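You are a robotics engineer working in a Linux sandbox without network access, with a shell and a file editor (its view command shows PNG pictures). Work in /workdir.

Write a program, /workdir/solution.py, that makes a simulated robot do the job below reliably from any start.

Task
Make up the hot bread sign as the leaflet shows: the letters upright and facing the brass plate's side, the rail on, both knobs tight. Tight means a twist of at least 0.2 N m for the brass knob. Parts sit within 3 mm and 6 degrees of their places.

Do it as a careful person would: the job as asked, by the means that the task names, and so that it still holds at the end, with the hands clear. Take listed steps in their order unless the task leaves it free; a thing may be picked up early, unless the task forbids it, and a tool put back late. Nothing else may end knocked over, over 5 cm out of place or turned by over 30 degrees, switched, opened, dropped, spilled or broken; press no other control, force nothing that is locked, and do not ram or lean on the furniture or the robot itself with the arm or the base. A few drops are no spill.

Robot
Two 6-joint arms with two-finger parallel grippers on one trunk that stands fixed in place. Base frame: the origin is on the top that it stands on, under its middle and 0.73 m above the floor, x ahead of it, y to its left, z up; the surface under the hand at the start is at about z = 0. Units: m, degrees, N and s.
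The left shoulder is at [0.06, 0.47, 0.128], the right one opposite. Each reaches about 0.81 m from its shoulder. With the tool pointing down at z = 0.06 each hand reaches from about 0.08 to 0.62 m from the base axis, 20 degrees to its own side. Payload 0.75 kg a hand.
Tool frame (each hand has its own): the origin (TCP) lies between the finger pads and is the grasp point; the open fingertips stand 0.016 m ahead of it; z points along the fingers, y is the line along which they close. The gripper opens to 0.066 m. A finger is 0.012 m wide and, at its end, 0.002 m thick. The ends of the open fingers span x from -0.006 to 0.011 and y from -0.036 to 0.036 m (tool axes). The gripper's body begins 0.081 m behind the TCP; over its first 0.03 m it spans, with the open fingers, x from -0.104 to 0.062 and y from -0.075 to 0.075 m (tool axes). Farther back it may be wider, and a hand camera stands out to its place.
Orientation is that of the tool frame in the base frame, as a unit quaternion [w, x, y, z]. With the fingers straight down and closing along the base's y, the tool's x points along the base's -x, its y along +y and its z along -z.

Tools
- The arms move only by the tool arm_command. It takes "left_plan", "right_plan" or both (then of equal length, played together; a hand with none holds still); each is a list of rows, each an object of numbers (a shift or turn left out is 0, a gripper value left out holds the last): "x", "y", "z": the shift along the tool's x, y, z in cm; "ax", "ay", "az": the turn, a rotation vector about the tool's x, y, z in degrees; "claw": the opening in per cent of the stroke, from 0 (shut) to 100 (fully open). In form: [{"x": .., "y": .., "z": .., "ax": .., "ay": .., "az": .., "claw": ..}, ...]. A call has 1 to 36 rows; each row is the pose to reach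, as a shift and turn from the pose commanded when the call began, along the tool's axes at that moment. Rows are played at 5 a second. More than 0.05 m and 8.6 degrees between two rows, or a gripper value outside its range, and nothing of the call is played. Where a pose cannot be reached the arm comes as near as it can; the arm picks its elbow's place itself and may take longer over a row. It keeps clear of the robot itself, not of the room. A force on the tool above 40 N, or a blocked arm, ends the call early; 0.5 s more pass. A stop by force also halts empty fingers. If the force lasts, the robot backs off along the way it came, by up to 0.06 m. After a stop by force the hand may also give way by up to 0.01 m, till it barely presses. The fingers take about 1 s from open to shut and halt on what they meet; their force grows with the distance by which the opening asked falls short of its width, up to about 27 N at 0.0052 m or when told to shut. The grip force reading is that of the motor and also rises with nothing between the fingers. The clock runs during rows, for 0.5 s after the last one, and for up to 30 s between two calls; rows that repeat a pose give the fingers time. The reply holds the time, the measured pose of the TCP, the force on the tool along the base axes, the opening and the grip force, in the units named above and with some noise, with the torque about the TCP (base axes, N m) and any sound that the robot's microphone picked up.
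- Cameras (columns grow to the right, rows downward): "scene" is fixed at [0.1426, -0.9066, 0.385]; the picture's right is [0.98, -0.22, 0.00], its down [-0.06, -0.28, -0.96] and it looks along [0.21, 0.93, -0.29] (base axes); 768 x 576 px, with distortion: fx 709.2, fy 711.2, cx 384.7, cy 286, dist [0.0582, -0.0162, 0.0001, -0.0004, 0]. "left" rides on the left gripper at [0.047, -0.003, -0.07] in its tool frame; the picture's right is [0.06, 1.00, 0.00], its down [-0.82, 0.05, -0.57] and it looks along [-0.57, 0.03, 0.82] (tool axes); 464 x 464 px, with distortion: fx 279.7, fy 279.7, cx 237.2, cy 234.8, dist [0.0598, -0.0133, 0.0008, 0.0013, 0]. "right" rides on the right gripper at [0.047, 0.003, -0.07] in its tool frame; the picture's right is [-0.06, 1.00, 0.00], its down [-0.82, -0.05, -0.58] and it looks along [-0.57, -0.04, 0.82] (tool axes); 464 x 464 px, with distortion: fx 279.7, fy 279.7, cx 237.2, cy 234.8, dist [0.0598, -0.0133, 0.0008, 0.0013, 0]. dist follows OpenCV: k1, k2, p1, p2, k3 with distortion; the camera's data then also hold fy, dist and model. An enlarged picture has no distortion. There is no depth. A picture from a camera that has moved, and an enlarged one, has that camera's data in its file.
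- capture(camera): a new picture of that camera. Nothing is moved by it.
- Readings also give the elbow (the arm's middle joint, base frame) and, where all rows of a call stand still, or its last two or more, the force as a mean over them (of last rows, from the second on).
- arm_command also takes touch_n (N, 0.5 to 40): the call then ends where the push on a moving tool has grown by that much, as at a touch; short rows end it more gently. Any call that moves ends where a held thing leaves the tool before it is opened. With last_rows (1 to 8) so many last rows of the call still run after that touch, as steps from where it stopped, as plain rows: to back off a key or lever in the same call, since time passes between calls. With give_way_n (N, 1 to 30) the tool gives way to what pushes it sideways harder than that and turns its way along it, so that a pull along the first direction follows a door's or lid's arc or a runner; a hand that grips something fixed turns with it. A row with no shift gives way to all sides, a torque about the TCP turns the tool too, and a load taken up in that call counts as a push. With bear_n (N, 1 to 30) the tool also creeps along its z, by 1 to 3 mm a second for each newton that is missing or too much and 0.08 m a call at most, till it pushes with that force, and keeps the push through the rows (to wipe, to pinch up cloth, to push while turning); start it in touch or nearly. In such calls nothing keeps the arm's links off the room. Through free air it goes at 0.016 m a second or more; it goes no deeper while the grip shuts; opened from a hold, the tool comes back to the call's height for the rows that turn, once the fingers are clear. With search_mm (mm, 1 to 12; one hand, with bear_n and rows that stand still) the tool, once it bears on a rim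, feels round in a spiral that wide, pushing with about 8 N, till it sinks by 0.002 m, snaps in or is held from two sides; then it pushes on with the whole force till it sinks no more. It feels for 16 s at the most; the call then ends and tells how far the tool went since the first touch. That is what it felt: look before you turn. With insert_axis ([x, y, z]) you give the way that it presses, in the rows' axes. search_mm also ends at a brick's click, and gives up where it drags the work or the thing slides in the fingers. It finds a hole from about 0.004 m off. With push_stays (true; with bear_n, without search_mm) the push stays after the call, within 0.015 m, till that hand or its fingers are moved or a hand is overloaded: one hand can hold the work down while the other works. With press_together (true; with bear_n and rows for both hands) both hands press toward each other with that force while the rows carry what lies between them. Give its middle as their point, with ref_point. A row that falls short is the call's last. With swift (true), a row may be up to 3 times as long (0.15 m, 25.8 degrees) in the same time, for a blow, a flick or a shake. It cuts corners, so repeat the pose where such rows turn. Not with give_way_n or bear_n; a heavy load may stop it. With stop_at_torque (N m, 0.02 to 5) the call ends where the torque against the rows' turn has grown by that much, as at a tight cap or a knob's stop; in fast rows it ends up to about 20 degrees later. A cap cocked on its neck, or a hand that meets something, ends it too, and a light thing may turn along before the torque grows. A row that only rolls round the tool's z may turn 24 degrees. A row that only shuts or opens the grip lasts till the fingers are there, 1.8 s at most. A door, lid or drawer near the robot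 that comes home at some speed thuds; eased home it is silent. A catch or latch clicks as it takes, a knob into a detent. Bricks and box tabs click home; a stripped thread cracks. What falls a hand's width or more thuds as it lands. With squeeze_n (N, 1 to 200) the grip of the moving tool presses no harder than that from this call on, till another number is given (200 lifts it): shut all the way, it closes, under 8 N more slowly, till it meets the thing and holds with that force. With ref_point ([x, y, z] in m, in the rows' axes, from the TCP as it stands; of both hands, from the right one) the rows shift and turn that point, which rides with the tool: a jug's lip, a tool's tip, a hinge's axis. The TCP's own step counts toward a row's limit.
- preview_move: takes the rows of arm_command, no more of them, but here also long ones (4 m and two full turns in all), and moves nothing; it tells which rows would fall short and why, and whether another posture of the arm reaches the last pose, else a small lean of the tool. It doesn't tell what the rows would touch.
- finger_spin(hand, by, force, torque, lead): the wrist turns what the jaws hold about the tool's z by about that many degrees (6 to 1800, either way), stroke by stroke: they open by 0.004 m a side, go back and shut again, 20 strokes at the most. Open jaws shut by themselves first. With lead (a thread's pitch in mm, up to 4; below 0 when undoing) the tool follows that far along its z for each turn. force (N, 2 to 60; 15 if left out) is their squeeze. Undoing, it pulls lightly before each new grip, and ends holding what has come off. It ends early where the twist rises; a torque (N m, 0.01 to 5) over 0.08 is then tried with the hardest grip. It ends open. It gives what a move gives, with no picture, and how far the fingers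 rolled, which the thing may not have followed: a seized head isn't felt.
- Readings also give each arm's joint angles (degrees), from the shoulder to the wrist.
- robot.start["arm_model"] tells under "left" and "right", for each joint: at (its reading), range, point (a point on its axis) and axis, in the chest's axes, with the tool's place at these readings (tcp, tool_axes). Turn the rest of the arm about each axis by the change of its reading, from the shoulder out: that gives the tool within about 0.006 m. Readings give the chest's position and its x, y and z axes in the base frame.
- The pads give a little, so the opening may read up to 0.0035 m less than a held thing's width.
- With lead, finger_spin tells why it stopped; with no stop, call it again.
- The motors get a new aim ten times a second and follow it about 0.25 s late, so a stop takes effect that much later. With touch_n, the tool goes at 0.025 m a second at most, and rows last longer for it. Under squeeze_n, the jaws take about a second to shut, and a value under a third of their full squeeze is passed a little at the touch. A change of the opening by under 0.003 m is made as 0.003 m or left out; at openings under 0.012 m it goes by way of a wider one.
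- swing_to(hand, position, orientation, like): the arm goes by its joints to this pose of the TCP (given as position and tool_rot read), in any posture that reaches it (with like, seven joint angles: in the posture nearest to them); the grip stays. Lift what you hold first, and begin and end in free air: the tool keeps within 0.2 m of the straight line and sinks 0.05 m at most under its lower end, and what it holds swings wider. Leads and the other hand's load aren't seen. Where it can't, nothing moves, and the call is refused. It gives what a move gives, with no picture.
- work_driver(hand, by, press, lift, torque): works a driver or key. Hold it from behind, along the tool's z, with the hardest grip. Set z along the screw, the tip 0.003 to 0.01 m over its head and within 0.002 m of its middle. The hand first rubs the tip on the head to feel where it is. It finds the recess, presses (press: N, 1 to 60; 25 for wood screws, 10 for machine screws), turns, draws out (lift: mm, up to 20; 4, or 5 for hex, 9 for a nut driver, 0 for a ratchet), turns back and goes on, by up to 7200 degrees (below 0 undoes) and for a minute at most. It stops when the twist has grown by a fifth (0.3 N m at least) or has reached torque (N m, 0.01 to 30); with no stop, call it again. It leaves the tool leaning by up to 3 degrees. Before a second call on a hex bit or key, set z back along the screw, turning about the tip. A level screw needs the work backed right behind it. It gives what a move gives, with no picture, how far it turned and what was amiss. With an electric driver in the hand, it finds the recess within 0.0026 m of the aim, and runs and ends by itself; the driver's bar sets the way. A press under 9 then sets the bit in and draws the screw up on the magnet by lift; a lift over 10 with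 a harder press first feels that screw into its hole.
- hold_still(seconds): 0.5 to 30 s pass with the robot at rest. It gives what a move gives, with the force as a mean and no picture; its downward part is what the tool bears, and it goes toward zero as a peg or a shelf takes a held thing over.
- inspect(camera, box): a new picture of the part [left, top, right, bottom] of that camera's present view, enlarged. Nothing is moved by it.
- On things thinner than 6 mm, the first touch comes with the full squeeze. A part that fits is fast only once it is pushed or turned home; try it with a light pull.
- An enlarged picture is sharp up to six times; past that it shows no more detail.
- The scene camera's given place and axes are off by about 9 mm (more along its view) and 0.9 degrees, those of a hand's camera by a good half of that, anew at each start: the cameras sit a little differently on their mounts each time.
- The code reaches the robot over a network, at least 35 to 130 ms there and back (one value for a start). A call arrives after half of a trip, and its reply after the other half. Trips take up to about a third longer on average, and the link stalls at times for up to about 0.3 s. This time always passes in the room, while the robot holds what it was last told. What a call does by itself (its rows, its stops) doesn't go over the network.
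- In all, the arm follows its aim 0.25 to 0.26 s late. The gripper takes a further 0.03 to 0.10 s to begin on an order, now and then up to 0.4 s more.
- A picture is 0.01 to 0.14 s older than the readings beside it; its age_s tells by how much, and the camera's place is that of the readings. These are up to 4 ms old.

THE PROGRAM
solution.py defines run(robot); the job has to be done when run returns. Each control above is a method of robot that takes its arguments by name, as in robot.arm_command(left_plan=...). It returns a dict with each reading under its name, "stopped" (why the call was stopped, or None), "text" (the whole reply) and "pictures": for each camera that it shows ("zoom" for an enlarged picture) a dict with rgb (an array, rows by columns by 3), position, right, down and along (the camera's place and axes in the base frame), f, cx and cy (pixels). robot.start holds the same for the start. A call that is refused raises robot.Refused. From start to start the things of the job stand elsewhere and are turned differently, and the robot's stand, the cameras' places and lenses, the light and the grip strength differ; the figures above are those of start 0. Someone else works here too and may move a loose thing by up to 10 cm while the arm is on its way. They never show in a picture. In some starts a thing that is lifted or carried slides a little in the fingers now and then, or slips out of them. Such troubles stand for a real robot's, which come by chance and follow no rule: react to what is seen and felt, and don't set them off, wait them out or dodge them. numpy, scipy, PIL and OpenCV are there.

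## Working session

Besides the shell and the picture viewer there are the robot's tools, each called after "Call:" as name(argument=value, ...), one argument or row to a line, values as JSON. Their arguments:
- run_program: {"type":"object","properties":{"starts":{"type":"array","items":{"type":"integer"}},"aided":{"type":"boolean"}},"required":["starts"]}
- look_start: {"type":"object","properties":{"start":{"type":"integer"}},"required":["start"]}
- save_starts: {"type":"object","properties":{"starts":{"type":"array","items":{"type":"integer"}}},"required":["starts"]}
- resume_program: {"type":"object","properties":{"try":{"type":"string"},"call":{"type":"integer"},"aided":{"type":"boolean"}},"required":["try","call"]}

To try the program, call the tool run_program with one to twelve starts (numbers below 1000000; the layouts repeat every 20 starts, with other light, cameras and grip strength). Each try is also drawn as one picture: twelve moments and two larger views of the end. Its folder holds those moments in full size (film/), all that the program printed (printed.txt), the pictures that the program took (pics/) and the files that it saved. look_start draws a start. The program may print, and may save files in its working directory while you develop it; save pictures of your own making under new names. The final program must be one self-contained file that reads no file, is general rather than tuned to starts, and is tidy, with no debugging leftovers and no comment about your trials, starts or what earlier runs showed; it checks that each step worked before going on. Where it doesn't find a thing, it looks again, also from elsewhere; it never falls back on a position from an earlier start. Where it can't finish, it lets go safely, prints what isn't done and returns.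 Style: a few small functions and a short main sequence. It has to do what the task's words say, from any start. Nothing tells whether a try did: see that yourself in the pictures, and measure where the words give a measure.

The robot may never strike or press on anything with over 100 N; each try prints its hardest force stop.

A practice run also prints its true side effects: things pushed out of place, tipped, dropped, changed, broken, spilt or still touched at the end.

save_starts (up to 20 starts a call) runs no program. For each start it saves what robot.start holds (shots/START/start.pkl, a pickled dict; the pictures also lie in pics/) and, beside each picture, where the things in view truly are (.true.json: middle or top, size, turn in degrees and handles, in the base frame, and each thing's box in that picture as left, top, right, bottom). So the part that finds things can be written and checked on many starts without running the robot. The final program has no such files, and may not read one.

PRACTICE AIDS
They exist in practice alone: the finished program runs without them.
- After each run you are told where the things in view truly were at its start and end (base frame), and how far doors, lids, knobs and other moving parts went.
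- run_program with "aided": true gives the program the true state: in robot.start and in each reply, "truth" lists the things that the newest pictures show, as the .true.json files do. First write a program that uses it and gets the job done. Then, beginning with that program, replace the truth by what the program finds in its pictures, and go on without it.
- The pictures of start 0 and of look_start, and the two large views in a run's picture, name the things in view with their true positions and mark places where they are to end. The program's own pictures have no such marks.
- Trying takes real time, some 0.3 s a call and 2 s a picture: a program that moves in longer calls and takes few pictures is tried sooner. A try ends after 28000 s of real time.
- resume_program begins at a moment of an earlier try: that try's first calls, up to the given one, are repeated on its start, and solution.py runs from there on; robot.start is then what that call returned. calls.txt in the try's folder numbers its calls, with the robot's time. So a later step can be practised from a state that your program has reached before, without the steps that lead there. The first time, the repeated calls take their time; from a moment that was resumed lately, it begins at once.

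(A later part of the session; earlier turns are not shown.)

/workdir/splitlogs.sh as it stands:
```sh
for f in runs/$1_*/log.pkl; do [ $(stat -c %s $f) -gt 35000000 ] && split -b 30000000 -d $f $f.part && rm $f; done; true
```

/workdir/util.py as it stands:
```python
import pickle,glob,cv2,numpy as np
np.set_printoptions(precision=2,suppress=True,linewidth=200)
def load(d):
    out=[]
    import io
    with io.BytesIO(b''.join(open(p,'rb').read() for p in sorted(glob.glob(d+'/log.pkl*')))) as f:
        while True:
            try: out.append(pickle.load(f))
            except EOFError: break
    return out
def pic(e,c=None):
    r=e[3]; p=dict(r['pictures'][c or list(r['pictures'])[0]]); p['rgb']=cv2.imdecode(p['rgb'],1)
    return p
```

Call:
run_program(
  starts=[405,406,407,408,409,410,411,413,414,415,417,418],
)

```text
start 405: the program ran to its end; ended at 1069 s after 610 calls; force stops 0; side effects: none; picture: runs/050_start405/film.png
truly, at the start (base frame, m): sign base middle [0.302, -0.02, 0.048], turned -88.0 degrees; letter e tile middle [0.307, 0.395, 0.035], turned -87.0 degrees; letter q tile middle [0.309, 0.349, 0.035], turned -87.0 degrees; letter t tile middle [0.367, 0.398, 0.055], turned -87.0 degrees; letter n tile middle [0.369, 0.352, 0.055], turned -87.0 degrees; letter u tile middle [0.326, -0.305, 0.035], turned -88.0 degrees; letter p tile middle [0.327, -0.351, 0.035], turned -88.0 degrees; letter o tile middle [0.386, -0.302, 0.055], turned -88.0 degrees; letter e tile middle [0.387, -0.348, 0.055], turned -88.0 degrees; accented letter a tile middle [0.389, -0.394, 0.055], turned -88.0 degrees; sign rail middle [0.403, 0.016, 0.026], turned -95.0 degrees; brass knob middle [0.463, 0.296, 0.013], turned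 24.0 degrees; brass knob middle [0.177, -0.189, 0.013], turned -74.0 degrees; letter block middle [0.358, -0.349, 0.018], turned -88.0 degrees; letter r tile middle [0.329, -0.397, 0.035], turned -88.0 degrees; rail rest middle [0.422, 0.028, 0.009], turned -86.0 degrees
truly, at the end (base frame, m): sign base middle [0.302, -0.02, 0.048], turned -88.0 degrees; letter e tile middle [0.307, 0.395, 0.035], turned -87.0 degrees; letter q tile middle [0.309, 0.349, 0.035], turned -87.0 degrees; letter t tile middle [0.367, 0.398, 0.055], turned -87.0 degrees; letter n tile middle [0.369, 0.352, 0.055], turned -87.0 degrees; letter u tile middle [0.326, -0.305, 0.035], turned -88.0 degrees; letter p tile middle [0.327, -0.351, 0.035], turned -88.0 degrees; letter o tile middle [0.386, -0.302, 0.055], turned -88.0 degrees; letter e tile middle [0.387, -0.348, 0.055], turned -88.0 degrees; accented letter a tile middle [0.389, -0.394, 0.055], turned -88.0 degrees; sign rail middle [0.403, 0.016, 0.026], turned -95.0 degrees; brass knob middle [0.463, 0.296, 0.013], turned 24.0 degrees; brass knob middle [0.177, -0.189, 0.013], turned -74.0 degrees; letter r tile middle [0.329, -0.397, 0.035], turned -88.0 degrees; letter block middle [0.358, -0.349, 0.018], turned -88.0 degrees; letter f tile middle [0.372, 0.306, 0.055], turned -87.0 degrees
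Setback: some letters were not found
Setback: some letters were not found
Setback: some letters were not found
Setback: some letters were not found
Setback: some letters were not found
Setback: some letters were not found
Setback: some letters were not found
Setback: some letters were not found
Setback: some letters were not found
Setback: some letters were not found
Setback: some letters were not found
Setback: some letters were not found
Not done: the letters, the rail, the knobs (too many setbacks).

start 406: the program ran to its end; ended at 1273 s after 1042 calls; force stops 0; side effects: none; picture: runs/050_start406/film.png
truly, at the start (base frame, m): sign base middle [0.331, -0.004, 0.048], turned -91.0 degrees; letter e tile middle [0.213, 0.376, 0.035], turned -74.0 degrees; letter q tile middle [0.226, 0.332, 0.035], turned -74.0 degrees; letter t tile middle [0.27, 0.393, 0.055], turned -74.0 degrees; letter n tile middle [0.283, 0.349, 0.055], turned -74.0 degrees; letter u tile middle [0.22, -0.342, 0.035], turned -104.0 degrees; letter p tile middle [0.209, -0.387, 0.035], turned -104.0 degrees; letter o tile middle [0.278, -0.357, 0.055], turned -104.0 degrees; letter e tile middle [0.267, -0.402, 0.055], turned -104.0 degrees; accented letter a tile middle [0.256, -0.446, 0.055], turned -104.0 degrees; sign rail middle [0.429, -0.025, 0.026], turned -87.0 degrees; brass knob middle [0.143, -0.003, 0.013], turned -7.0 degrees; brass knob middle [0.45, -0.362, 0.013], turned -107.0 degrees; letter f tile middle [0.296, 0.305, 0.055], turned -74.0 degrees; letter block middle [0.255, 0.34, 0.018], turned -74.0 degrees; letter a tile middle [0.239, 0.288, 0.035], turned -74.0 degrees
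truly, at the end (base frame, m): sign base middle [0.329, -0.005, 0.048], turned -91.0 degrees; letter q tile middle [0.329, 0.021, 0.045], turned -91.0 degrees; letter t tile middle [0.327, -0.123, 0.045], turned -91.0 degrees; letter n tile middle [0.327, -0.088, 0.045], turned -91.0 degrees; letter u tile middle [0.329, -0.016, 0.045], turned -92.0 degrees; letter p tile middle [0.332, 0.15, 0.045], turned -91.0 degrees; letter o tile middle [0.331, 0.078, 0.045], turned -91.0 degrees; letter e tile middle [0.328, -0.052, 0.045], turned -91.0 degrees; accented letter a tile middle [0.331, 0.114, 0.045], turned -91.0 degrees; sign rail middle [0.33, -0.004, 0.078], turned -91.0 degrees; brass knob middle [0.333, 0.187, 0.098], turned -55.0 degrees; brass knob middle [0.326, -0.197, 0.098], turned -60.0 degrees; letter f tile middle [0.297, 0.305, 0.055], turned -74.0 degrees; letter block middle [0.255, 0.34, 0.018], turned -74.0 degrees; letter r tile middle [0.199, -0.432, 0.035], turned -104.0 degrees; letter a tile middle [0.239, 0.288, 0.035], turned -74.0 degrees

start 407: the program ran to its end; ended at 1216 s after 986 calls; force stops 0; side effects: none; picture: runs/050_start407/film.png
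truly, at the start (base frame, m): sign base middle [0.191, 0.096, 0.048], turned -85.0 degrees; letter e tile middle [0.223, 0.487, 0.035], turned -93.0 degrees; letter q tile middle [0.22, 0.441, 0.035], turned -93.0 degrees; letter t tile middle [0.283, 0.483, 0.055], turned -93.0 degrees; letter n tile middle [0.28, 0.437, 0.055], turned -93.0 degrees; letter u tile middle [0.199, -0.216, 0.035], turned -67.0 degrees; letter p tile middle [0.217, -0.258, 0.035], turned -67.0 degrees; letter o tile middle [0.254, -0.193, 0.055], turned -67.0 degrees; letter e tile middle [0.272, -0.235, 0.055], turned -67.0 degrees; accented letter a tile middle [0.29, -0.277, 0.055], turned -67.0 degrees; sign rail middle [0.311, 0.1, 0.026], turned -85.0 degrees; brass knob middle [0.454, -0.234, 0.013], turned 153.0 degrees; rail rest middle [0.311, 0.1, 0.009], turned -85.0 degrees; letter block middle [0.245, -0.246, 0.018], turned -67.0 degrees; letter r tile middle [0.235, -0.301, 0.035], turned -67.0 degrees; leaflet middle [0.571, 0.117, 0.133], turned -78.0 degrees
truly, at the end (base frame, m): sign base middle [0.19, 0.095, 0.048], turned -85.0 degrees; letter e tile middle [0.203, -0.059, 0.045], turned -86.0 degrees; letter q tile middle [0.188, 0.121, 0.045], turned -85.0 degrees; letter t tile middle [0.199, -0.023, 0.045], turned -86.0 degrees; letter n tile middle [0.197, 0.013, 0.045], turned -86.0 degrees; letter u tile middle [0.191, 0.085, 0.045], turned -86.0 degrees; letter p tile middle [0.177, 0.25, 0.045], turned -85.0 degrees; letter o tile middle [0.183, 0.178, 0.045], turned -85.0 degrees; letter e tile middle [0.194, 0.049, 0.045], turned -86.0 degrees; accented letter a tile middle [0.18, 0.214, 0.045], turned -85.0 degrees; sign rail middle [0.19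, 0.096, 0.078], turned -85.0 degrees; brass knob middle [0.174, 0.287, 0.098], turned -83.0 degrees; brass knob middle [0.206, -0.096, 0.098], turned 143.0 degrees; letter f tile middle [0.277, 0.391, 0.055], turned -94.0 degrees; letter a tile middle [0.217, 0.395, 0.035], turned -94.0 degrees; letter block middle [0.251, 0.439, 0.018], turned -94.0 degrees

start 408: the program ran to its end; ended at 1294 s after 995 calls; force stops 0; side effects: none; picture: runs/050_start408/film.png
truly, at the start (base frame, m): sign base middle [0.237, 0.119, 0.048], turned -89.0 degrees; letter e tile middle [0.262, 0.52, 0.035], turned -58.0 degrees; letter q tile middle [0.286, 0.481, 0.035], turned -58.0 degrees; letter t tile middle [0.313, 0.552, 0.055], turned -58.0 degrees; letter n tile middle [0.337, 0.513, 0.055], turned -58.0 degrees; letter u tile middle [0.202, -0.217, 0.035], turned -70.0 degrees; letter p tile middle [0.218, -0.261, 0.035], turned -70.0 degrees; letter o tile middle [0.259, -0.197, 0.055], turned -70.0 degrees; letter e tile middle [0.274, -0.24, 0.055], turned -70.0 degrees; accented letter a tile middle [0.29, -0.283, 0.055], turned -70.0 degrees; sign rail middle [0.388, 0.097, 0.026], turned -78.0 degrees; brass knob middle [0.47, 0.432, 0.013], turned 132.0 degrees; brass knob middle [0.475, -0.168, 0.013], turned -105.0 degrees; rail rest middle [0.376, 0.112, 0.009], turned -97.0 degrees; letter block middle [0.247, -0.25, 0.018], turned -70.0 degrees; letter r tile middle [0.233, -0.304, 0.035], turned -70.0 degrees
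truly, at the end (base frame, m): sign base middle [0.233, 0.119, 0.048], turned -89.0 degrees; letter e tile middle [0.235, -0.037, 0.045], turned -90.0 degrees; letter q tile middle [0.233, 0.143, 0.045], turned -89.0 degrees; letter t tile middle [0.235, -0.001, 0.045], turned -89.0 degrees; letter n tile middle [0.234, 0.035, 0.045], turned -89.0 degrees; letter u tile middle [0.233, 0.107, 0.045], turned -89.0 degrees; letter p tile middle [0.231, 0.274, 0.045], turned -89.0 degrees; letter o tile middle [0.232, 0.201, 0.045], turned -89.0 degrees; accented letter a tile middle [0.231, 0.237, 0.045], turned -89.0 degrees; sign rail middle [0.233, 0.119, 0.077], turned -89.0 degrees; brass knob middle [0.231, 0.311, 0.098], turned 58.0 degrees; brass knob middle [0.236, -0.073, 0.098], turned -118.0 degrees; letter f tile middle [0.362, 0.474, 0.055], turned -58.0 degrees; letter a tile middle [0.311, 0.442, 0.035], turned -58.0 degrees; letter block middle [0.312, 0.497, 0.018], turned -58.0 degrees; letter r tile middle [0.234, -0.304, 0.035], turned -70.0 degrees

start 409: the program ran to its end; ended at 1247 s after 952 calls; force stops 0; side effects: none; picture: runs/050_start409/film.png
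truly, at the start (base frame, m): sign base middle [0.202, -0.068, 0.048], turned -92.0 degrees; letter e tile middle [0.339, 0.402, 0.035], turned -118.0 degrees; letter q tile middle [0.318, 0.361, 0.035], turned -118.0 degrees; letter t tile middle [0.392, 0.373, 0.055], turned -118.0 degrees; letter n tile middle [0.371, 0.333, 0.055], turned -118.0 degrees; letter u tile middle [0.361, -0.306, 0.035], turned -85.0 degrees; letter p tile middle [0.365, -0.352, 0.035], turned -85.0 degrees; letter o tile middle [0.421, -0.301, 0.055], turned -85.0 degrees; letter e tile middle [0.425, -0.347, 0.055], turned -85.0 degrees; accented letter a tile middle [0.428, -0.393, 0.055], turned -85.0 degrees; sign rail middle [0.376, 0.029, 0.026], turned -67.0 degrees; brass knob middle [0.107, 0.297, 0.013], turned 139.0 degrees; brass knob middle [0.4, -0.209, 0.013], turned -95.0 degrees; letter r tile middle [0.369, -0.398, 0.035], turned -85.0 degrees; letter block middle [0.395, -0.349, 0.018], turned -85.0 degrees; letter block middle [0.345, 0.347, 0.018], turned -118.0 degrees
truly, at the end (base frame, m): sign base middle [0.2, -0.066, 0.048], turned -91.0 degrees; letter e tile middle [0.197, -0.221, 0.045], turned -91.0 degrees; letter t tile middle [0.197, -0.185, 0.045], turned -91.0 degrees; letter u tile middle [0.2, -0.077, 0.045], turned -91.0 degrees; letter p tile middle [0.203, 0.089, 0.045], turned -91.0 degrees; letter o tile middle [0.202, 0.017, 0.045], turned -91.0 degrees; letter e tile middle [0.199, -0.113, 0.045], turned -91.0 degrees; accented letter a tile middle [0.202, 0.053, 0.045], turned -91.0 degrees; sign rail middle [0.201, -0.066, 0.077], turned -91.0 degrees; brass knob middle [0.204, 0.126, 0.098], turned 94.0 degrees; brass knob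 middle [0.196, -0.258, 0.098], turned 3.0 degrees; letter r tile middle [0.368, -0.398, 0.035], turned -85.0 degrees; letter a tile middle [0.296, 0.321, 0.035], turned -118.0 degrees; letter f tile middle [0.349, 0.292, 0.055], turned -118.0 degrees; letter block middle [0.345, 0.347, 0.018], turned -118.0 degrees; letter block middle [0.395, -0.349, 0.018], turned -85.0 degrees

start 410: the program ran to its end; ended at 1400 s after 1106 calls; force stops 0; side effects: none; picture: runs/050_start410/film.png
truly, at the start (base frame, m): sign base middle [0.21, 0.089, 0.048], turned 85.0 degrees; letter e tile middle [0.231, 0.483, 0.035], turned -106.0 degrees; letter q tile middle [0.219, 0.439, 0.035], turned -106.0 degrees; letter t tile middle [0.289, 0.467, 0.055], turned -106.0 degrees; letter n tile middle [0.276, 0.423, 0.055], turned -106.0 degrees; letter u tile middle [0.107, -0.211, 0.035], turned -103.0 degrees; letter p tile middle [0.097, -0.256, 0.035], turned -103.0 degrees; letter o tile middle [0.165, -0.225, 0.055], turned -103.0 degrees; letter e tile middle [0.155, -0.27, 0.055], turned -103.0 degrees; accented letter a tile middle [0.145, -0.315, 0.055], turned -103.0 degrees; sign rail middle [0.415, 0.058, 0.013], turned -95.0 degrees; brass knob middle [0.368, 0.38, 0.013], turned -139.0 degrees; brass knob middle [0.253, -0.33, 0.013], turned 149.0 degrees; rail rest middle [0.346, 0.068, 0.009], turned -89.0 degrees; leaflet middle [0.555, 0.131, 0.133], turned -88.0 degrees; letter block middle [0.126, -0.263, 0.018], turned -103.0 degrees
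truly, at the end (base frame, m): sign base middle [0.208, 0.089, 0.048], turned 85.0 degrees; letter e tile middle [0.213, 0.135, 0.045], turned 86.0 degrees; letter q tile middle [0.207, 0.064, 0.045], turned 86.0 degrees; letter t tile middle [0.218, 0.207, 0.045], turned 86.0 degrees; letter n tile middle [0.216, 0.171, 0.045], turned 86.0 degrees; letter u tile middle [0.21, 0.1, 0.045], turned 87.0 degrees; letter p tile middle [0.197, -0.066, 0.045], turned 85.0 degrees; letter o tile middle [0.203, 0.006, 0.045], turned 85.0 degrees; accented letter a tile middle [0.199, -0.03, 0.045], turned 86.0 degrees; sign rail middle [0.208, 0.088, 0.077], turned -94.0 degrees; brass knob middle [0.223, 0.28, 0.098], turned 110.0 degrees; brass knob middle [0.193, -0.103, 0.098], turned 94.0 degrees; letter f tile middle [0.264, 0.378, 0.055], turned -105.0 degrees; letter a tile middle [0.206, 0.394, 0.035], turned -105.0 degrees; letter block middle [0.248, 0.431, 0.018], turned -105.0 degrees; letter block middle [0.127, -0.263, 0.018], turned -103.0 degrees
Setback: the rail is no longer where it was
Setback: the arm fell short: stopped in row 5 (left hand): the held thing left the tool; the commanded pose is now the measured one

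start 411: the program ran to its end; ended at 1399 s after 1058 calls; force stops 0; side effects: none; picture: runs/050_start411/film.png
truly, at the start (base frame, m): sign base middle [0.227, 0.121, 0.048], turned -87.0 degrees; letter e tile middle [0.215, 0.541, 0.035], turned -79.0 degrees; letter q tile middle [0.224, 0.496, 0.035], turned -79.0 degrees; letter t tile middle [0.274, 0.553, 0.055], turned -79.0 degrees; letter n tile middle [0.283, 0.507, 0.055], turned -79.0 degrees; letter u tile middle [0.194, -0.157, 0.035], turned -100.0 degrees; letter p tile middle [0.186, -0.202, 0.035], turned -100.0 degrees; letter o tile middle [0.253, -0.167, 0.055], turned -100.0 degrees; letter e tile middle [0.245, -0.212, 0.055], turned -100.0 degrees; accented letter a tile middle [0.237, -0.258, 0.055], turned -100.0 degrees; sign rail middle [0.351, 0.103, 0.026], turned 94.0 degrees; brass knob middle [0.001, 0.143, 0.013], turned -117.0 degrees; brass knob middle [0.357, -0.248, 0.013], turned 91.0 degrees; letter block middle [0.216, -0.207, 0.018], turned -100.0 degrees; rail rest middle [0.358, 0.122, 0.009], turned -86.0 degrees; letter r tile middle [0.178, -0.248, 0.035], turned -100.0 degrees
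truly, at the end (base frame, m): sign base middle [0.226, 0.12, 0.048], turned -87.0 degrees; letter e tile middle [0.233, -0.034, 0.045], turned -87.0 degrees; letter q tile middle [0.224, 0.145, 0.045], turned -87.0 degrees; letter t tile middle [0.231, 0.001, 0.045], turned -87.0 degrees; letter n tile middle [0.229, 0.037, 0.045], turned -88.0 degrees; letter u tile middle [0.226, 0.109, 0.045], turned -88.0 degrees; letter o tile middle [0.222, 0.203, 0.045], turned -87.0 degrees; letter e tile middle [0.228, 0.074, 0.045], turned -87.0 degrees; accented letter a tile middle [0.22, 0.239, 0.045], turned -87.0 degrees; sign rail middle [0.226, 0.12, 0.077], turned 93.0 degrees; brass knob middle [0.217, 0.312, 0.098], turned -98.0 degrees; brass knob middle [0.235, -0.072, 0.098], turned 67.0 degrees; letter f tile middle [0.293, 0.462, 0.055], turned -79.0 degrees; letter a tile middle [0.234, 0.451, 0.035], turned -79.0 degrees; letter block middle [0.255, 0.502, 0.018], turned -79.0 degrees; letter r tile middle [0.178, -0.248, 0.035], turned -100.0 degrees
Setback: the knob is no longer where it was

start 413: the program ran to its end; ended at 1282 s after 1011 calls; force stops 0; side effects: none; picture: runs/050_start413/film.png
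truly, at the start (base frame, m): sign base middle [0.271, -0.029, 0.048], turned -96.0 degrees; letter e tile middle [0.243, 0.362, 0.035], turned -75.0 degrees; letter q tile middle [0.255, 0.318, 0.035], turned -75.0 degrees; letter t tile middle [0.301, 0.378, 0.055], turned -75.0 degrees; letter n tile middle [0.313, 0.334, 0.055], turned -75.0 degrees; letter u tile middle [0.254, -0.306, 0.035], turned -86.0 degrees; letter p tile middle [0.258, -0.351, 0.035], turned -86.0 degrees; letter o tile middle [0.314, -0.301, 0.055], turned -86.0 degrees; letter e tile middle [0.318, -0.347, 0.055], turned -86.0 degrees; accented letter a tile middle [0.321, -0.393, 0.055], turned -86.0 degrees; sign rail middle [0.478, -0.026, 0.026], turned -91.0 degrees; brass knob middle [0.552, 0.267, 0.013], turned -41.0 degrees; brass knob middle [0.407, -0.187, 0.013], turned -156.0 degrees; rail rest middle [0.455, 0.0, 0.009], turned -96.0 degrees; letter block middle [0.288, -0.349, 0.018], turned -86.0 degrees; letter r tile middle [0.261, -0.397, 0.035], turned -86.0 degrees
truly, at the end (base frame, m): sign base middle [0.269, -0.03, 0.048], turned -96.0 degrees; letter e tile middle [0.253, -0.184, 0.045], turned -96.0 degrees; letter t tile middle [0.256, -0.148, 0.045], turned -96.0 degrees; letter n tile middle [0.26, -0.112, 0.045], turned -96.0 degrees; letter u tile middle [0.267, -0.04, 0.045], turned -95.0 degrees; letter p tile middle [0.284, 0.124, 0.045], turned -96.0 degrees; letter o tile middle [0.277, 0.053, 0.045], turned -96.0 degrees; letter e tile middle [0.263, -0.077, 0.045], turned -96.0 degrees; accented letter a tile middle [0.28, 0.089, 0.045], turned -96.0 degrees; sign rail middle [0.269, -0.03, 0.078], turned -96.0 degrees; brass knob middle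 [0.288, 0.161, 0.098], turned 65.0 degrees; brass knob middle [0.249, -0.221, 0.099], turned 151.0 degrees; letter r tile middle [0.262, -0.397, 0.035], turned -86.0 degrees; letter block middle [0.289, -0.349, 0.018], turned -86.0 degrees; letter f tile middle [0.326, 0.289, 0.055], turned -75.0 degrees; letter block middle [0.286, 0.326, 0.018], turned -75.0 degrees

start 414: the program ran to its end; ended at 1444 s after 1103 calls; force stops 0; side effects: none; picture: runs/050_start414/film.png
truly, at the start (base frame, m): sign base middle [0.293, -0.025, 0.048], turned -90.0 degrees; letter e tile middle [0.256, 0.34, 0.035], turned -55.0 degrees; letter q tile middle [0.283, 0.302, 0.035], turned -55.0 degrees; letter t tile middle [0.305, 0.374, 0.055], turned -55.0 degrees; letter n tile middle [0.332, 0.337, 0.055], turned -55.0 degrees; letter u tile middle [0.226, -0.369, 0.035], turned -86.0 degrees; letter p tile middle [0.23, -0.414, 0.035], turned -86.0 degrees; letter o tile middle [0.286, -0.364, 0.055], turned -86.0 degrees; letter e tile middle [0.29, -0.41, 0.055], turned -86.0 degrees; accented letter a tile middle [0.293, -0.456, 0.055], turned -86.0 degrees; sign rail middle [0.509, 0.044, 0.008], turned -91.0 degrees; brass knob middle [0.573, 0.262, 0.013], turned 131.0 degrees; brass knob middle [0.365, -0.111, 0.013], turned -90.0 degrees; letter block middle [0.26, -0.412, 0.018], turned -86.0 degrees; letter r tile middle [0.233, -0.46, 0.035], turned -86.0 degrees; rail rest middle [0.433, -0.055, 0.009], turned -90.0 degrees
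truly, at the end (base frame, m): sign base middle [0.291, -0.024, 0.048], turned -90.0 degrees; letter e tile middle [0.291, -0.179, 0.045], turned -90.0 degrees; letter q tile middle [0.291, 0.001, 0.045], turned -90.0 degrees; letter t tile middle [0.291, -0.143, 0.045], turned -90.0 degrees; letter n tile middle [0.291, -0.107, 0.045], turned -90.0 degrees; letter u tile middle [0.291, -0.035, 0.045], turned -90.0 degrees; letter p tile middle [0.291, 0.131, 0.045], turned -90.0 degrees; letter o tile middle [0.291, 0.059, 0.045], turned -90.0 degrees; letter e tile middle [0.291, -0.071, 0.045], turned -90.0 degrees; accented letter a tile middle [0.291, 0.095, 0.045], turned -90.0 degrees; sign rail middle [0.292, -0.025, 0.078], turned 90.0 degrees; brass knob middle [0.291, 0.168, 0.098], turned -27.0 degrees; brass knob middle [0.292, -0.216, 0.098], turned 139.0 degrees; letter r tile middle [0.234, -0.461, 0.035], turned -85.0 degrees; letter block middle [0.261, -0.413, 0.018], turned -85.0 degrees; letter f tile middle [0.359, 0.299, 0.055], turned -55.0 degrees

start 415: the program ran to its end; ended at 1218 s after 1003 calls; force stops 0; side effects: none; picture: runs/050_start415/film.png
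truly, at the start (base frame, m): sign base middle [0.256, -0.005, 0.048], turned -94.0 degrees; letter e tile middle [0.202, 0.439, 0.035], turned -105.0 degrees; letter q tile middle [0.19, 0.395, 0.035], turned -105.0 degrees; letter t tile middle [0.26, 0.423, 0.055], turned -105.0 degrees; letter n tile middle [0.248, 0.379, 0.055], turned -105.0 degrees; letter u tile middle [0.194, -0.322, 0.035], turned -69.0 degrees; letter p tile middle [0.211, -0.364, 0.035], turned -69.0 degrees; letter o tile middle [0.25, -0.3, 0.055], turned -69.0 degrees; letter e tile middle [0.267, -0.342, 0.055], turned -69.0 degrees; accented letter a tile middle [0.284, -0.385, 0.055], turned -69.0 degrees; sign rail middle [0.405, -0.036, 0.026], turned -90.0 degrees; brass knob middle [0.547, 0.297, 0.013], turned -4.0 degrees; brass knob middle [0.47, -0.346, 0.013], turned -41.0 degrees; letter block middle [0.239, -0.353, 0.018], turned -69.0 degrees; letter r tile middle [0.228, -0.407, 0.035], turned -69.0 degrees; letter block middle [0.219, 0.387, 0.018], turned -105.0 degrees
truly, at the end (base frame, m): sign base middle [0.253, -0.007, 0.048], turned -95.0 degrees; letter e tile middle [0.239, -0.161, 0.045], turned -95.0 degrees; letter q tile middle [0.255, 0.018, 0.045], turned -95.0 degrees; letter t tile middle [0.242, -0.125, 0.045], turned -96.0 degrees; letter n tile middle [0.245, -0.09, 0.045], turned -95.0 degrees; letter u tile middle [0.251, -0.018, 0.045], turned -94.0 degrees; letter p tile middle [0.266, 0.147, 0.045], turned -95.0 degrees; letter o tile middle [0.26, 0.076, 0.045], turned -95.0 degrees; letter e tile middle [0.248, -0.054, 0.045], turned -95.0 degrees; accented letter a tile middle [0.263, 0.112, 0.045], turned -95.0 degrees; sign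 rail middle [0.253, -0.007, 0.078], turned -95.0 degrees; brass knob middle [0.269, 0.184, 0.098], turned 36.0 degrees; brass knob middle [0.236, -0.198, 0.099], turned -26.0 degrees; letter r tile middle [0.228, -0.407, 0.035], turned -69.0 degrees; letter f tile middle [0.236, 0.335, 0.055], turned -105.0 degrees; letter block middle [0.219, 0.387, 0.018], turned -105.0 degrees

start 417: the program ran to its end; ended at 1319 s after 1048 calls; force stops 0; side effects: none; picture: runs/050_start417/film.png
truly, at the start (base frame, m): sign base middle [0.203, 0.032, 0.048], turned -83.0 degrees; letter e tile middle [0.212, 0.414, 0.035], turned -105.0 degrees; letter q tile middle [0.201, 0.37, 0.035], turned -105.0 degrees; letter t tile middle [0.27, 0.399, 0.055], turned -105.0 degrees; letter n tile middle [0.259, 0.355, 0.055], turned -105.0 degrees; letter u tile middle [0.146, -0.256, 0.035], turned -78.0 degrees; letter p tile middle [0.156, -0.301, 0.035], turned -78.0 degrees; letter o tile middle [0.205, -0.243, 0.055], turned -78.0 degrees; letter e tile middle [0.215, -0.288, 0.055], turned -78.0 degrees; accented letter a tile middle [0.224, -0.333, 0.055], turned -78.0 degrees; sign rail middle [0.34, 0.044, 0.008], turned 86.0 degrees; brass knob middle [0.513, 0.404, 0.013], turned 160.0 degrees; brass knob middle [0.522, -0.35, 0.013], turned -44.0 degrees; rail rest middle [0.392, 0.076, 0.009], turned -94.0 degrees; letter r tile middle [0.166, -0.346, 0.035], turned -78.0 degrees; letter block middle [0.186, -0.295, 0.018], turned -78.0 degrees
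truly, at the end (base frame, m): sign base middle [0.201, 0.032, 0.048], turned -83.0 degrees; letter e tile middle [0.219, -0.122, 0.045], turned -83.0 degrees; letter q tile middle [0.197, 0.056, 0.045], turned -83.0 degrees; letter t tile middle [0.214, -0.086, 0.045], turned -83.0 degrees; letter n tile middle [0.21, -0.051, 0.045], turned -83.0 degrees; letter u tile middle [0.201, 0.021, 0.045], turned -82.0 degrees; letter p tile middle [0.182, 0.186, 0.045], turned -84.0 degrees; letter o tile middle [0.19, 0.115, 0.045], turned -83.0 degrees; letter e tile middle [0.206, -0.015, 0.045], turned -83.0 degrees; accented letter a tile middle [0.186, 0.15, 0.045], turned -83.0 degrees; sign rail middle [0.201, 0.032, 0.078], turned 97.0 degrees; brass knob middle [0.178, 0.223, 0.098], turned 100.0 degrees; brass knob middle [0.224, -0.159, 0.098], turned -50.0 degrees; letter f tile middle [0.248, 0.31, 0.055], turned -104.0 degrees; letter r tile middle [0.166, -0.345, 0.035], turned -78.0 degrees; letter block middle [0.231, 0.362, 0.018], turned -104.0 degrees

start 418: the program ran to its end; ended at 1237 s after 978 calls; force stops 0; side effects: none; picture: runs/050_start418/film.png
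truly, at the start (base frame, m): sign base middle [0.273, -0.004, 0.048], turned -85.0 degrees; letter e tile middle [0.295, 0.387, 0.035], turned -72.0 degrees; letter q tile middle [0.31, 0.344, 0.035], turned -72.0 degrees; letter t tile middle [0.352, 0.406, 0.055], turned -72.0 degrees; letter n tile middle [0.367, 0.362, 0.055], turned -72.0 degrees; letter u tile middle [0.336, -0.298, 0.035], turned -124.0 degrees; letter p tile middle [0.311, -0.336, 0.035], turned -124.0 degrees; letter o tile middle [0.386, -0.331, 0.055], turned -124.0 degrees; letter e tile middle [0.36, -0.37, 0.055], turned -124.0 degrees; accented letter a tile middle [0.335, -0.408, 0.055], turned -124.0 degrees; sign rail middle [0.158, -0.037, 0.008], turned -91.0 degrees; brass knob middle [0.538, 0.304, 0.013], turned 4.0 degrees; brass knob middle [0.394, -0.18, 0.013], turned -7.0 degrees; letter r tile middle [0.285, -0.374, 0.035], turned -124.0 degrees; letter block middle [0.336, -0.353, 0.018], turned -124.0 degrees; letter block middle [0.339, 0.353, 0.018], turned -72.0 degrees
truly, at the end (base frame, m): sign base middle [0.272, -0.004, 0.048], turned -86.0 degrees; letter e tile middle [0.283, -0.159, 0.045], turned -86.0 degrees; letter q tile middle [0.27, 0.021, 0.045], turned -85.0 degrees; letter t tile middle [0.281, -0.123, 0.045], turned -86.0 degrees; letter n tile middle [0.278, -0.087, 0.045], turned -86.0 degrees; letter u tile middle [0.273, -0.016, 0.045], turned -85.0 degrees; letter p tile middle [0.261, 0.15, 0.045], turned -85.0 degrees; letter o tile middle [0.266, 0.079, 0.045], turned -86.0 degrees; letter e tile middle [0.276, -0.051, 0.045], turned -86.0 degrees; accented letter a tile middle [0.263, 0.114, 0.045], turned -85.0 degrees; sign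 rail middle [0.272, -0.004, 0.078], turned -86.0 degrees; brass knob middle [0.258, 0.187, 0.098], turned -94.0 degrees; brass knob middle [0.286, -0.196, 0.098], turned 14.0 degrees; letter r tile middle [0.286, -0.374, 0.035], turned -124.0 degrees; letter f tile middle [0.382, 0.319, 0.055], turned -72.0 degrees; letter block middle [0.337, -0.353, 0.018], turned -124.0 degrees
```

```bash
cd /workdir; bash splitlogs.sh 050; cp old/final039.py solution.py; grep -e LETTERS -e 'rack 2' -e 'letter rack' runs/050_start405/dev.txt | grep -v 'rack 1 False' | head -50 | cut -c1-170; ls runs/050_start405 | grep '^p[0-9]' | head -30 | tr '\n' ' '
```

```text
60 recognise letter rack 1 True 0.90/449 [344. 344. 0.] [0. 0. 94.3]
63 recognise letter rack 2 True 0.90/449 0.87/518 [346.6 344.4 -0. ] [-0. 0. -87.4]
83 recognise letter rack 1 True 0.93/501 [356. -360. 0.] [0. 0. 94.3]
86 recognise letter rack 2 True 0.93/501 0.90/520 [361.5 -360.1 -0. ] [-0. 0. -88.3]
95 l sees letter rack 0.93/64 d[0. -0. 0.] [-0. -0. -0.] -> [347.9 341.7 0.1] [0. 0. -86.9]
96 LETTERS ['E', 'Q', 'A', 'T', 'N', 'F']
101 r sees letter rack 0.73/64 0.94/67 d[0.4 0.6 -0.1] [7.8 -1.5 -0.1] -> [361.3 -359.9 0. ] [-0. -0. -88.3]
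102 LETTERS ['U', 'P', 'R', 'O', 'E', 'A']
102 FOUND letter rack [347.9 341.6 0.1] [0. 0. -86.9]
102 FOUND letter rack [361.3 -359.9 0. ] [-0. -0. -88.3]
137 recognise letter rack 1 True 0.89/489 [348. 340. 0.] [0. 0. 94.3]
140 recognise letter rack 2 True 0.89/489 0.98/521 [348.6 341.2 -0. ] [0. 0. -87.1]
145 recognise letter rack 1 True 0.87/499 [356. -360. 0.] [0. 0. 94.3]
148 recognise letter rack 2 True 0.87/499 0.80/513 [360.4 -358.9 -0. ] [0. 0. -88.2]
148 LETTERS ['E', 'Q', 'A', 'T', 'N', 'F']
148 LETTERS ['U', 'P', 'R', 'O', 'E', 'A']
148 FOUND letter rack [348.6 341.2 -0. ] [0. 0. -87.1]
148 FOUND letter rack [360.4 -358.9 -0. ] [0. 0. -88.2]
181 recognise letter rack 1 True 0.90/490 [348. 340. 0.] [0. 0. 94.3]
184 recognise letter rack 2 True 0.90/490 0.99/521 [348.5 341.4 -0. ] [0. 0. -87.1]
189 recognise letter rack 1 True 0.83/500 [356. -360. 0.] [0. 0. 94.3]
192 recognise letter rack 2 True 0.83/500 0.80/520 [360.7 -359.2 -0. ] [0. 0. -88.2]
192 LETTERS ['E', 'Q', 'A', 'T', 'N', 'F']
192 LETTERS ['U', 'P', 'R', 'O', 'E', 'A']
192 FOUND letter rack [348.5 341.4 -0. ] [0. 0. -87.1]
192 FOUND letter rack [360.7 -359.2 -0. ] [0. 0. -88.2]
230 recognise letter rack 1 True 0.88/490 [348. 344. 0.] [0. 0. 94.3]
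233 recognise letter rack 2 True 0.88/490 0.97/521 [348.9 341.6 -0. ] [0. 0. -87.1]
238 recognise letter rack 1 True 0.83/500 [356. -360. 0.] [0. 0. 94.3]
241 recognise letter rack 2 True 0.83/500 0.77/520 [360.8 -358.9 -0. ] [0. 0. -88.2]
241 LETTERS ['E', 'Q', 'A', 'T', 'N', 'F']
241 LETTERS ['U', 'P', 'R', 'O', 'E', 'A']
241 FOUND letter rack [348.9 341.6 -0. ] [0. 0. -87.1]
241 FOUND letter rack [360.8 -358.9 -0. ] [0. 0. -88.2]
274 recognise letter rack 1 True 0.87/489 [348. 340. 0.] [0. 0. 94.3]
277 recognise letter rack 2 True 0.87/489 0.97/521 [348.8 341.5 -0. ] [0. 0. -87.1]
282 recognise letter rack 1 True 0.83/500 [356. -360. 0.] [0. 0. 94.3]
285 recognise letter rack 2 True 0.83/500 0.77/520 [360.9 -358.9 -0. ] [0. 0. -88.2]
285 LETTERS ['E', 'Q', 'A', 'T', 'N', 'F']
285 LETTERS ['U', 'P', 'R', 'O', 'E', 'A']
285 FOUND letter rack [348.8 341.5 -0. ] [0. 0. -87.1]
285 FOUND letter rack [360.9 -358.9 -0. ] [0. 0. -88.2]
318 recognise letter rack 1 True 0.90/489 [348. 340. 0.] [0. 0. 94.3]
321 recognise letter rack 2 True 0.90/489 0.99/521 [349.1 341.5 -0. ] [0. 0. -87.1]
326 recognise letter rack 1 True 0.88/499 [356. -360. 0.] [0. 0. 94.3]
329 recognise letter rack 2 True 0.88/499 0.80/520 [360.8 -359. -0. ] [0. 0. -88.2]
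329 LETTERS ['E', 'Q', 'A', 'T', 'N', 'F']
329 LETTERS ['U', 'P', 'R', 'O', 'E', 'A']
329 FOUND letter rack [349.1 341.5 -0. ] [0. 0. -87.1]
329 FOUND letter rack [360.8 -359. -0. ] [0. 0. -88.2]
p014_01_170.png p092_02_100.png p096_03_38.png p096_04_38.png p096_05_38.png p096_06_38.png p096_07_38.png p096_08_38.png p102_09_38.png p102_10_38.png p102_11_38.png p102_12_38.png p102_13_38.png p102_14_38.png 
```

```bash
cd /workdir && d=runs/050_start405; grep -E '^(8[3-9]|9[0-9]|10[0-2]) ' $d/dev.txt | cut -c1-160; ls $d/pics | grep -E '^0*(9|10)[0-9]' | tr '\n' ' '; python3 - <<'E'
from util import *
d='runs/050_start405'
L=load(d); e=[e for e in L if e[0]==102 and e[3]][0]; z=pic(e)['rgb'][...,::-1]
a=np.hstack([cv2.resize(cv2.imread(f'{d}/p102_{k:02d}_38.png'),None,fx=3,fy=3) for k in range(9,15)])
b=np.hstack([cv2.resize(z,(684,684)),cv2.resize(cv2.imread(d+'/f101.jpg'),(684,684))])
cv2.imwrite('pics/m.png',np.vstack([a,b]))
E
```

```text
83 recognise letter rack 1 True 0.93/501 [356. -360. 0.] [0. 0. 94.3]
86 recognise letter rack 2 True 0.93/501 0.90/520 [361.5 -360.1 -0. ] [-0. 0. -88.3]
91 l sees rail 0.55/191 0.55/191 d[1.8 -0.4 0.1] [-0.1 -0.4 -0.5] -> [423. 10.7 0. ] [0. -0. 85.1]
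95 l sees tile 1.00/67 d[-0. -0. 0.] [0. 0. -0.] -> [-46. -30. 6.] [0. 0. 0.]
95 l sees tile 1.00/71 d[0. -0. 0.] [-0. 0. 0.] -> [0. -30. 6.] [0. 0. 0.]
95 l sees tile 0.85/67 1.00/67 d[0.7 0. -0.1] [0.1 -0.3 0. ] -> [46.6 -30. 6. ] [0.1 -0.3 0. ]
95 l sees tile 0.87/64 d[-0. -0.1 0.1] [0. 0. 0.] -> [-46. 30. 26.] [0. 0. 0.]
95 l sees tile 0.94/71 d[0. 0. -0.] [-0. -0. -0.] -> [0. 30. 26.] [0. 0. 0.]
95 l sees tile 0.93/64 d[0. -0. 0.] [-0. -0. -0.] -> [46. 30. 26.] [0. 0. 0.]
95 l sees letter rack 0.93/64 d[0. -0. 0.] [-0. -0. -0.] -> [347.9 341.7 0.1] [0. 0. -86.9]
96 LETTERS ['E', 'Q', 'A', 'T', 'N', 'F']
101 r sees tile 1.00/67 d[-0. -0. 0.] [-0. 0. -0.] -> [-46. -30. 6.] [0. 0. 0.]
101 r sees tile 1.00/75 d[-0. -0. -0.] [0. 0. 0.] -> [0. -30. 6.] [0. 0. 0.]
101 r sees tile 0.92/67 d[0. -0.1 0.1] [-0. -0. 0.] -> [46. -30. 6.] [0. 0. 0.]
101 r sees tile 0.88/64 d[0. 0. 0.] [0. 0. -0.] -> [-46. 30. 26.] [0. 0. 0.]
101 r sees tile 0.79/71 0.94/71 d[-0. 0. -0.] [-0. -0. 0.] -> [0. 30. 26.] [0. 0. 0.]
101 r sees tile 0.73/64 0.94/67 d[0.4 0.6 -0.1] [7.8 -1.5 -0.1] -> [46.4 30.6 26. ] [7.9 -1.5 -0.1]
101 r sees letter rack 0.73/64 0.94/67 d[0.4 0.6 -0.1] [7.8 -1.5 -0.1] -> [361.3 -359.9 0. ] [-0. -0. -88.3]
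102 LETTERS ['U', 'P', 'R', 'O', 'E', 'A']
102 FOUND base [309.1 -29.3 -0.1] [-0. -0. -88.8]
102 FOUND rail [423. 10.7 0. ] [0. -0. 85.1]
102 FOUND rail rest [428.4 18.2 -0.1] [0. 0. 93.7]
102 FOUND leaflet [557.6 -21.8 3.4] [0. 0.1 -98.3]
102 FOUND letter rack [347.9 341.6 0.1] [0. 0. -86.9]
102 FOUND letter rack [361.3 -359.9 0. ] [-0. -0. -88.3]
102 FOUND knob [181.5 -196.7 -0. ] [-0. 0. -2.2]
102 FOUND knob [474.9 285. -0. ] [0. -0. -0.2]
102 TROUBLE some letters were not found
090_left.json 090_left.png 093_left.json 093_left.png 099_right.json 099_right.png 103_right.json 103_right.png 106_right.json 106_right.png 
```

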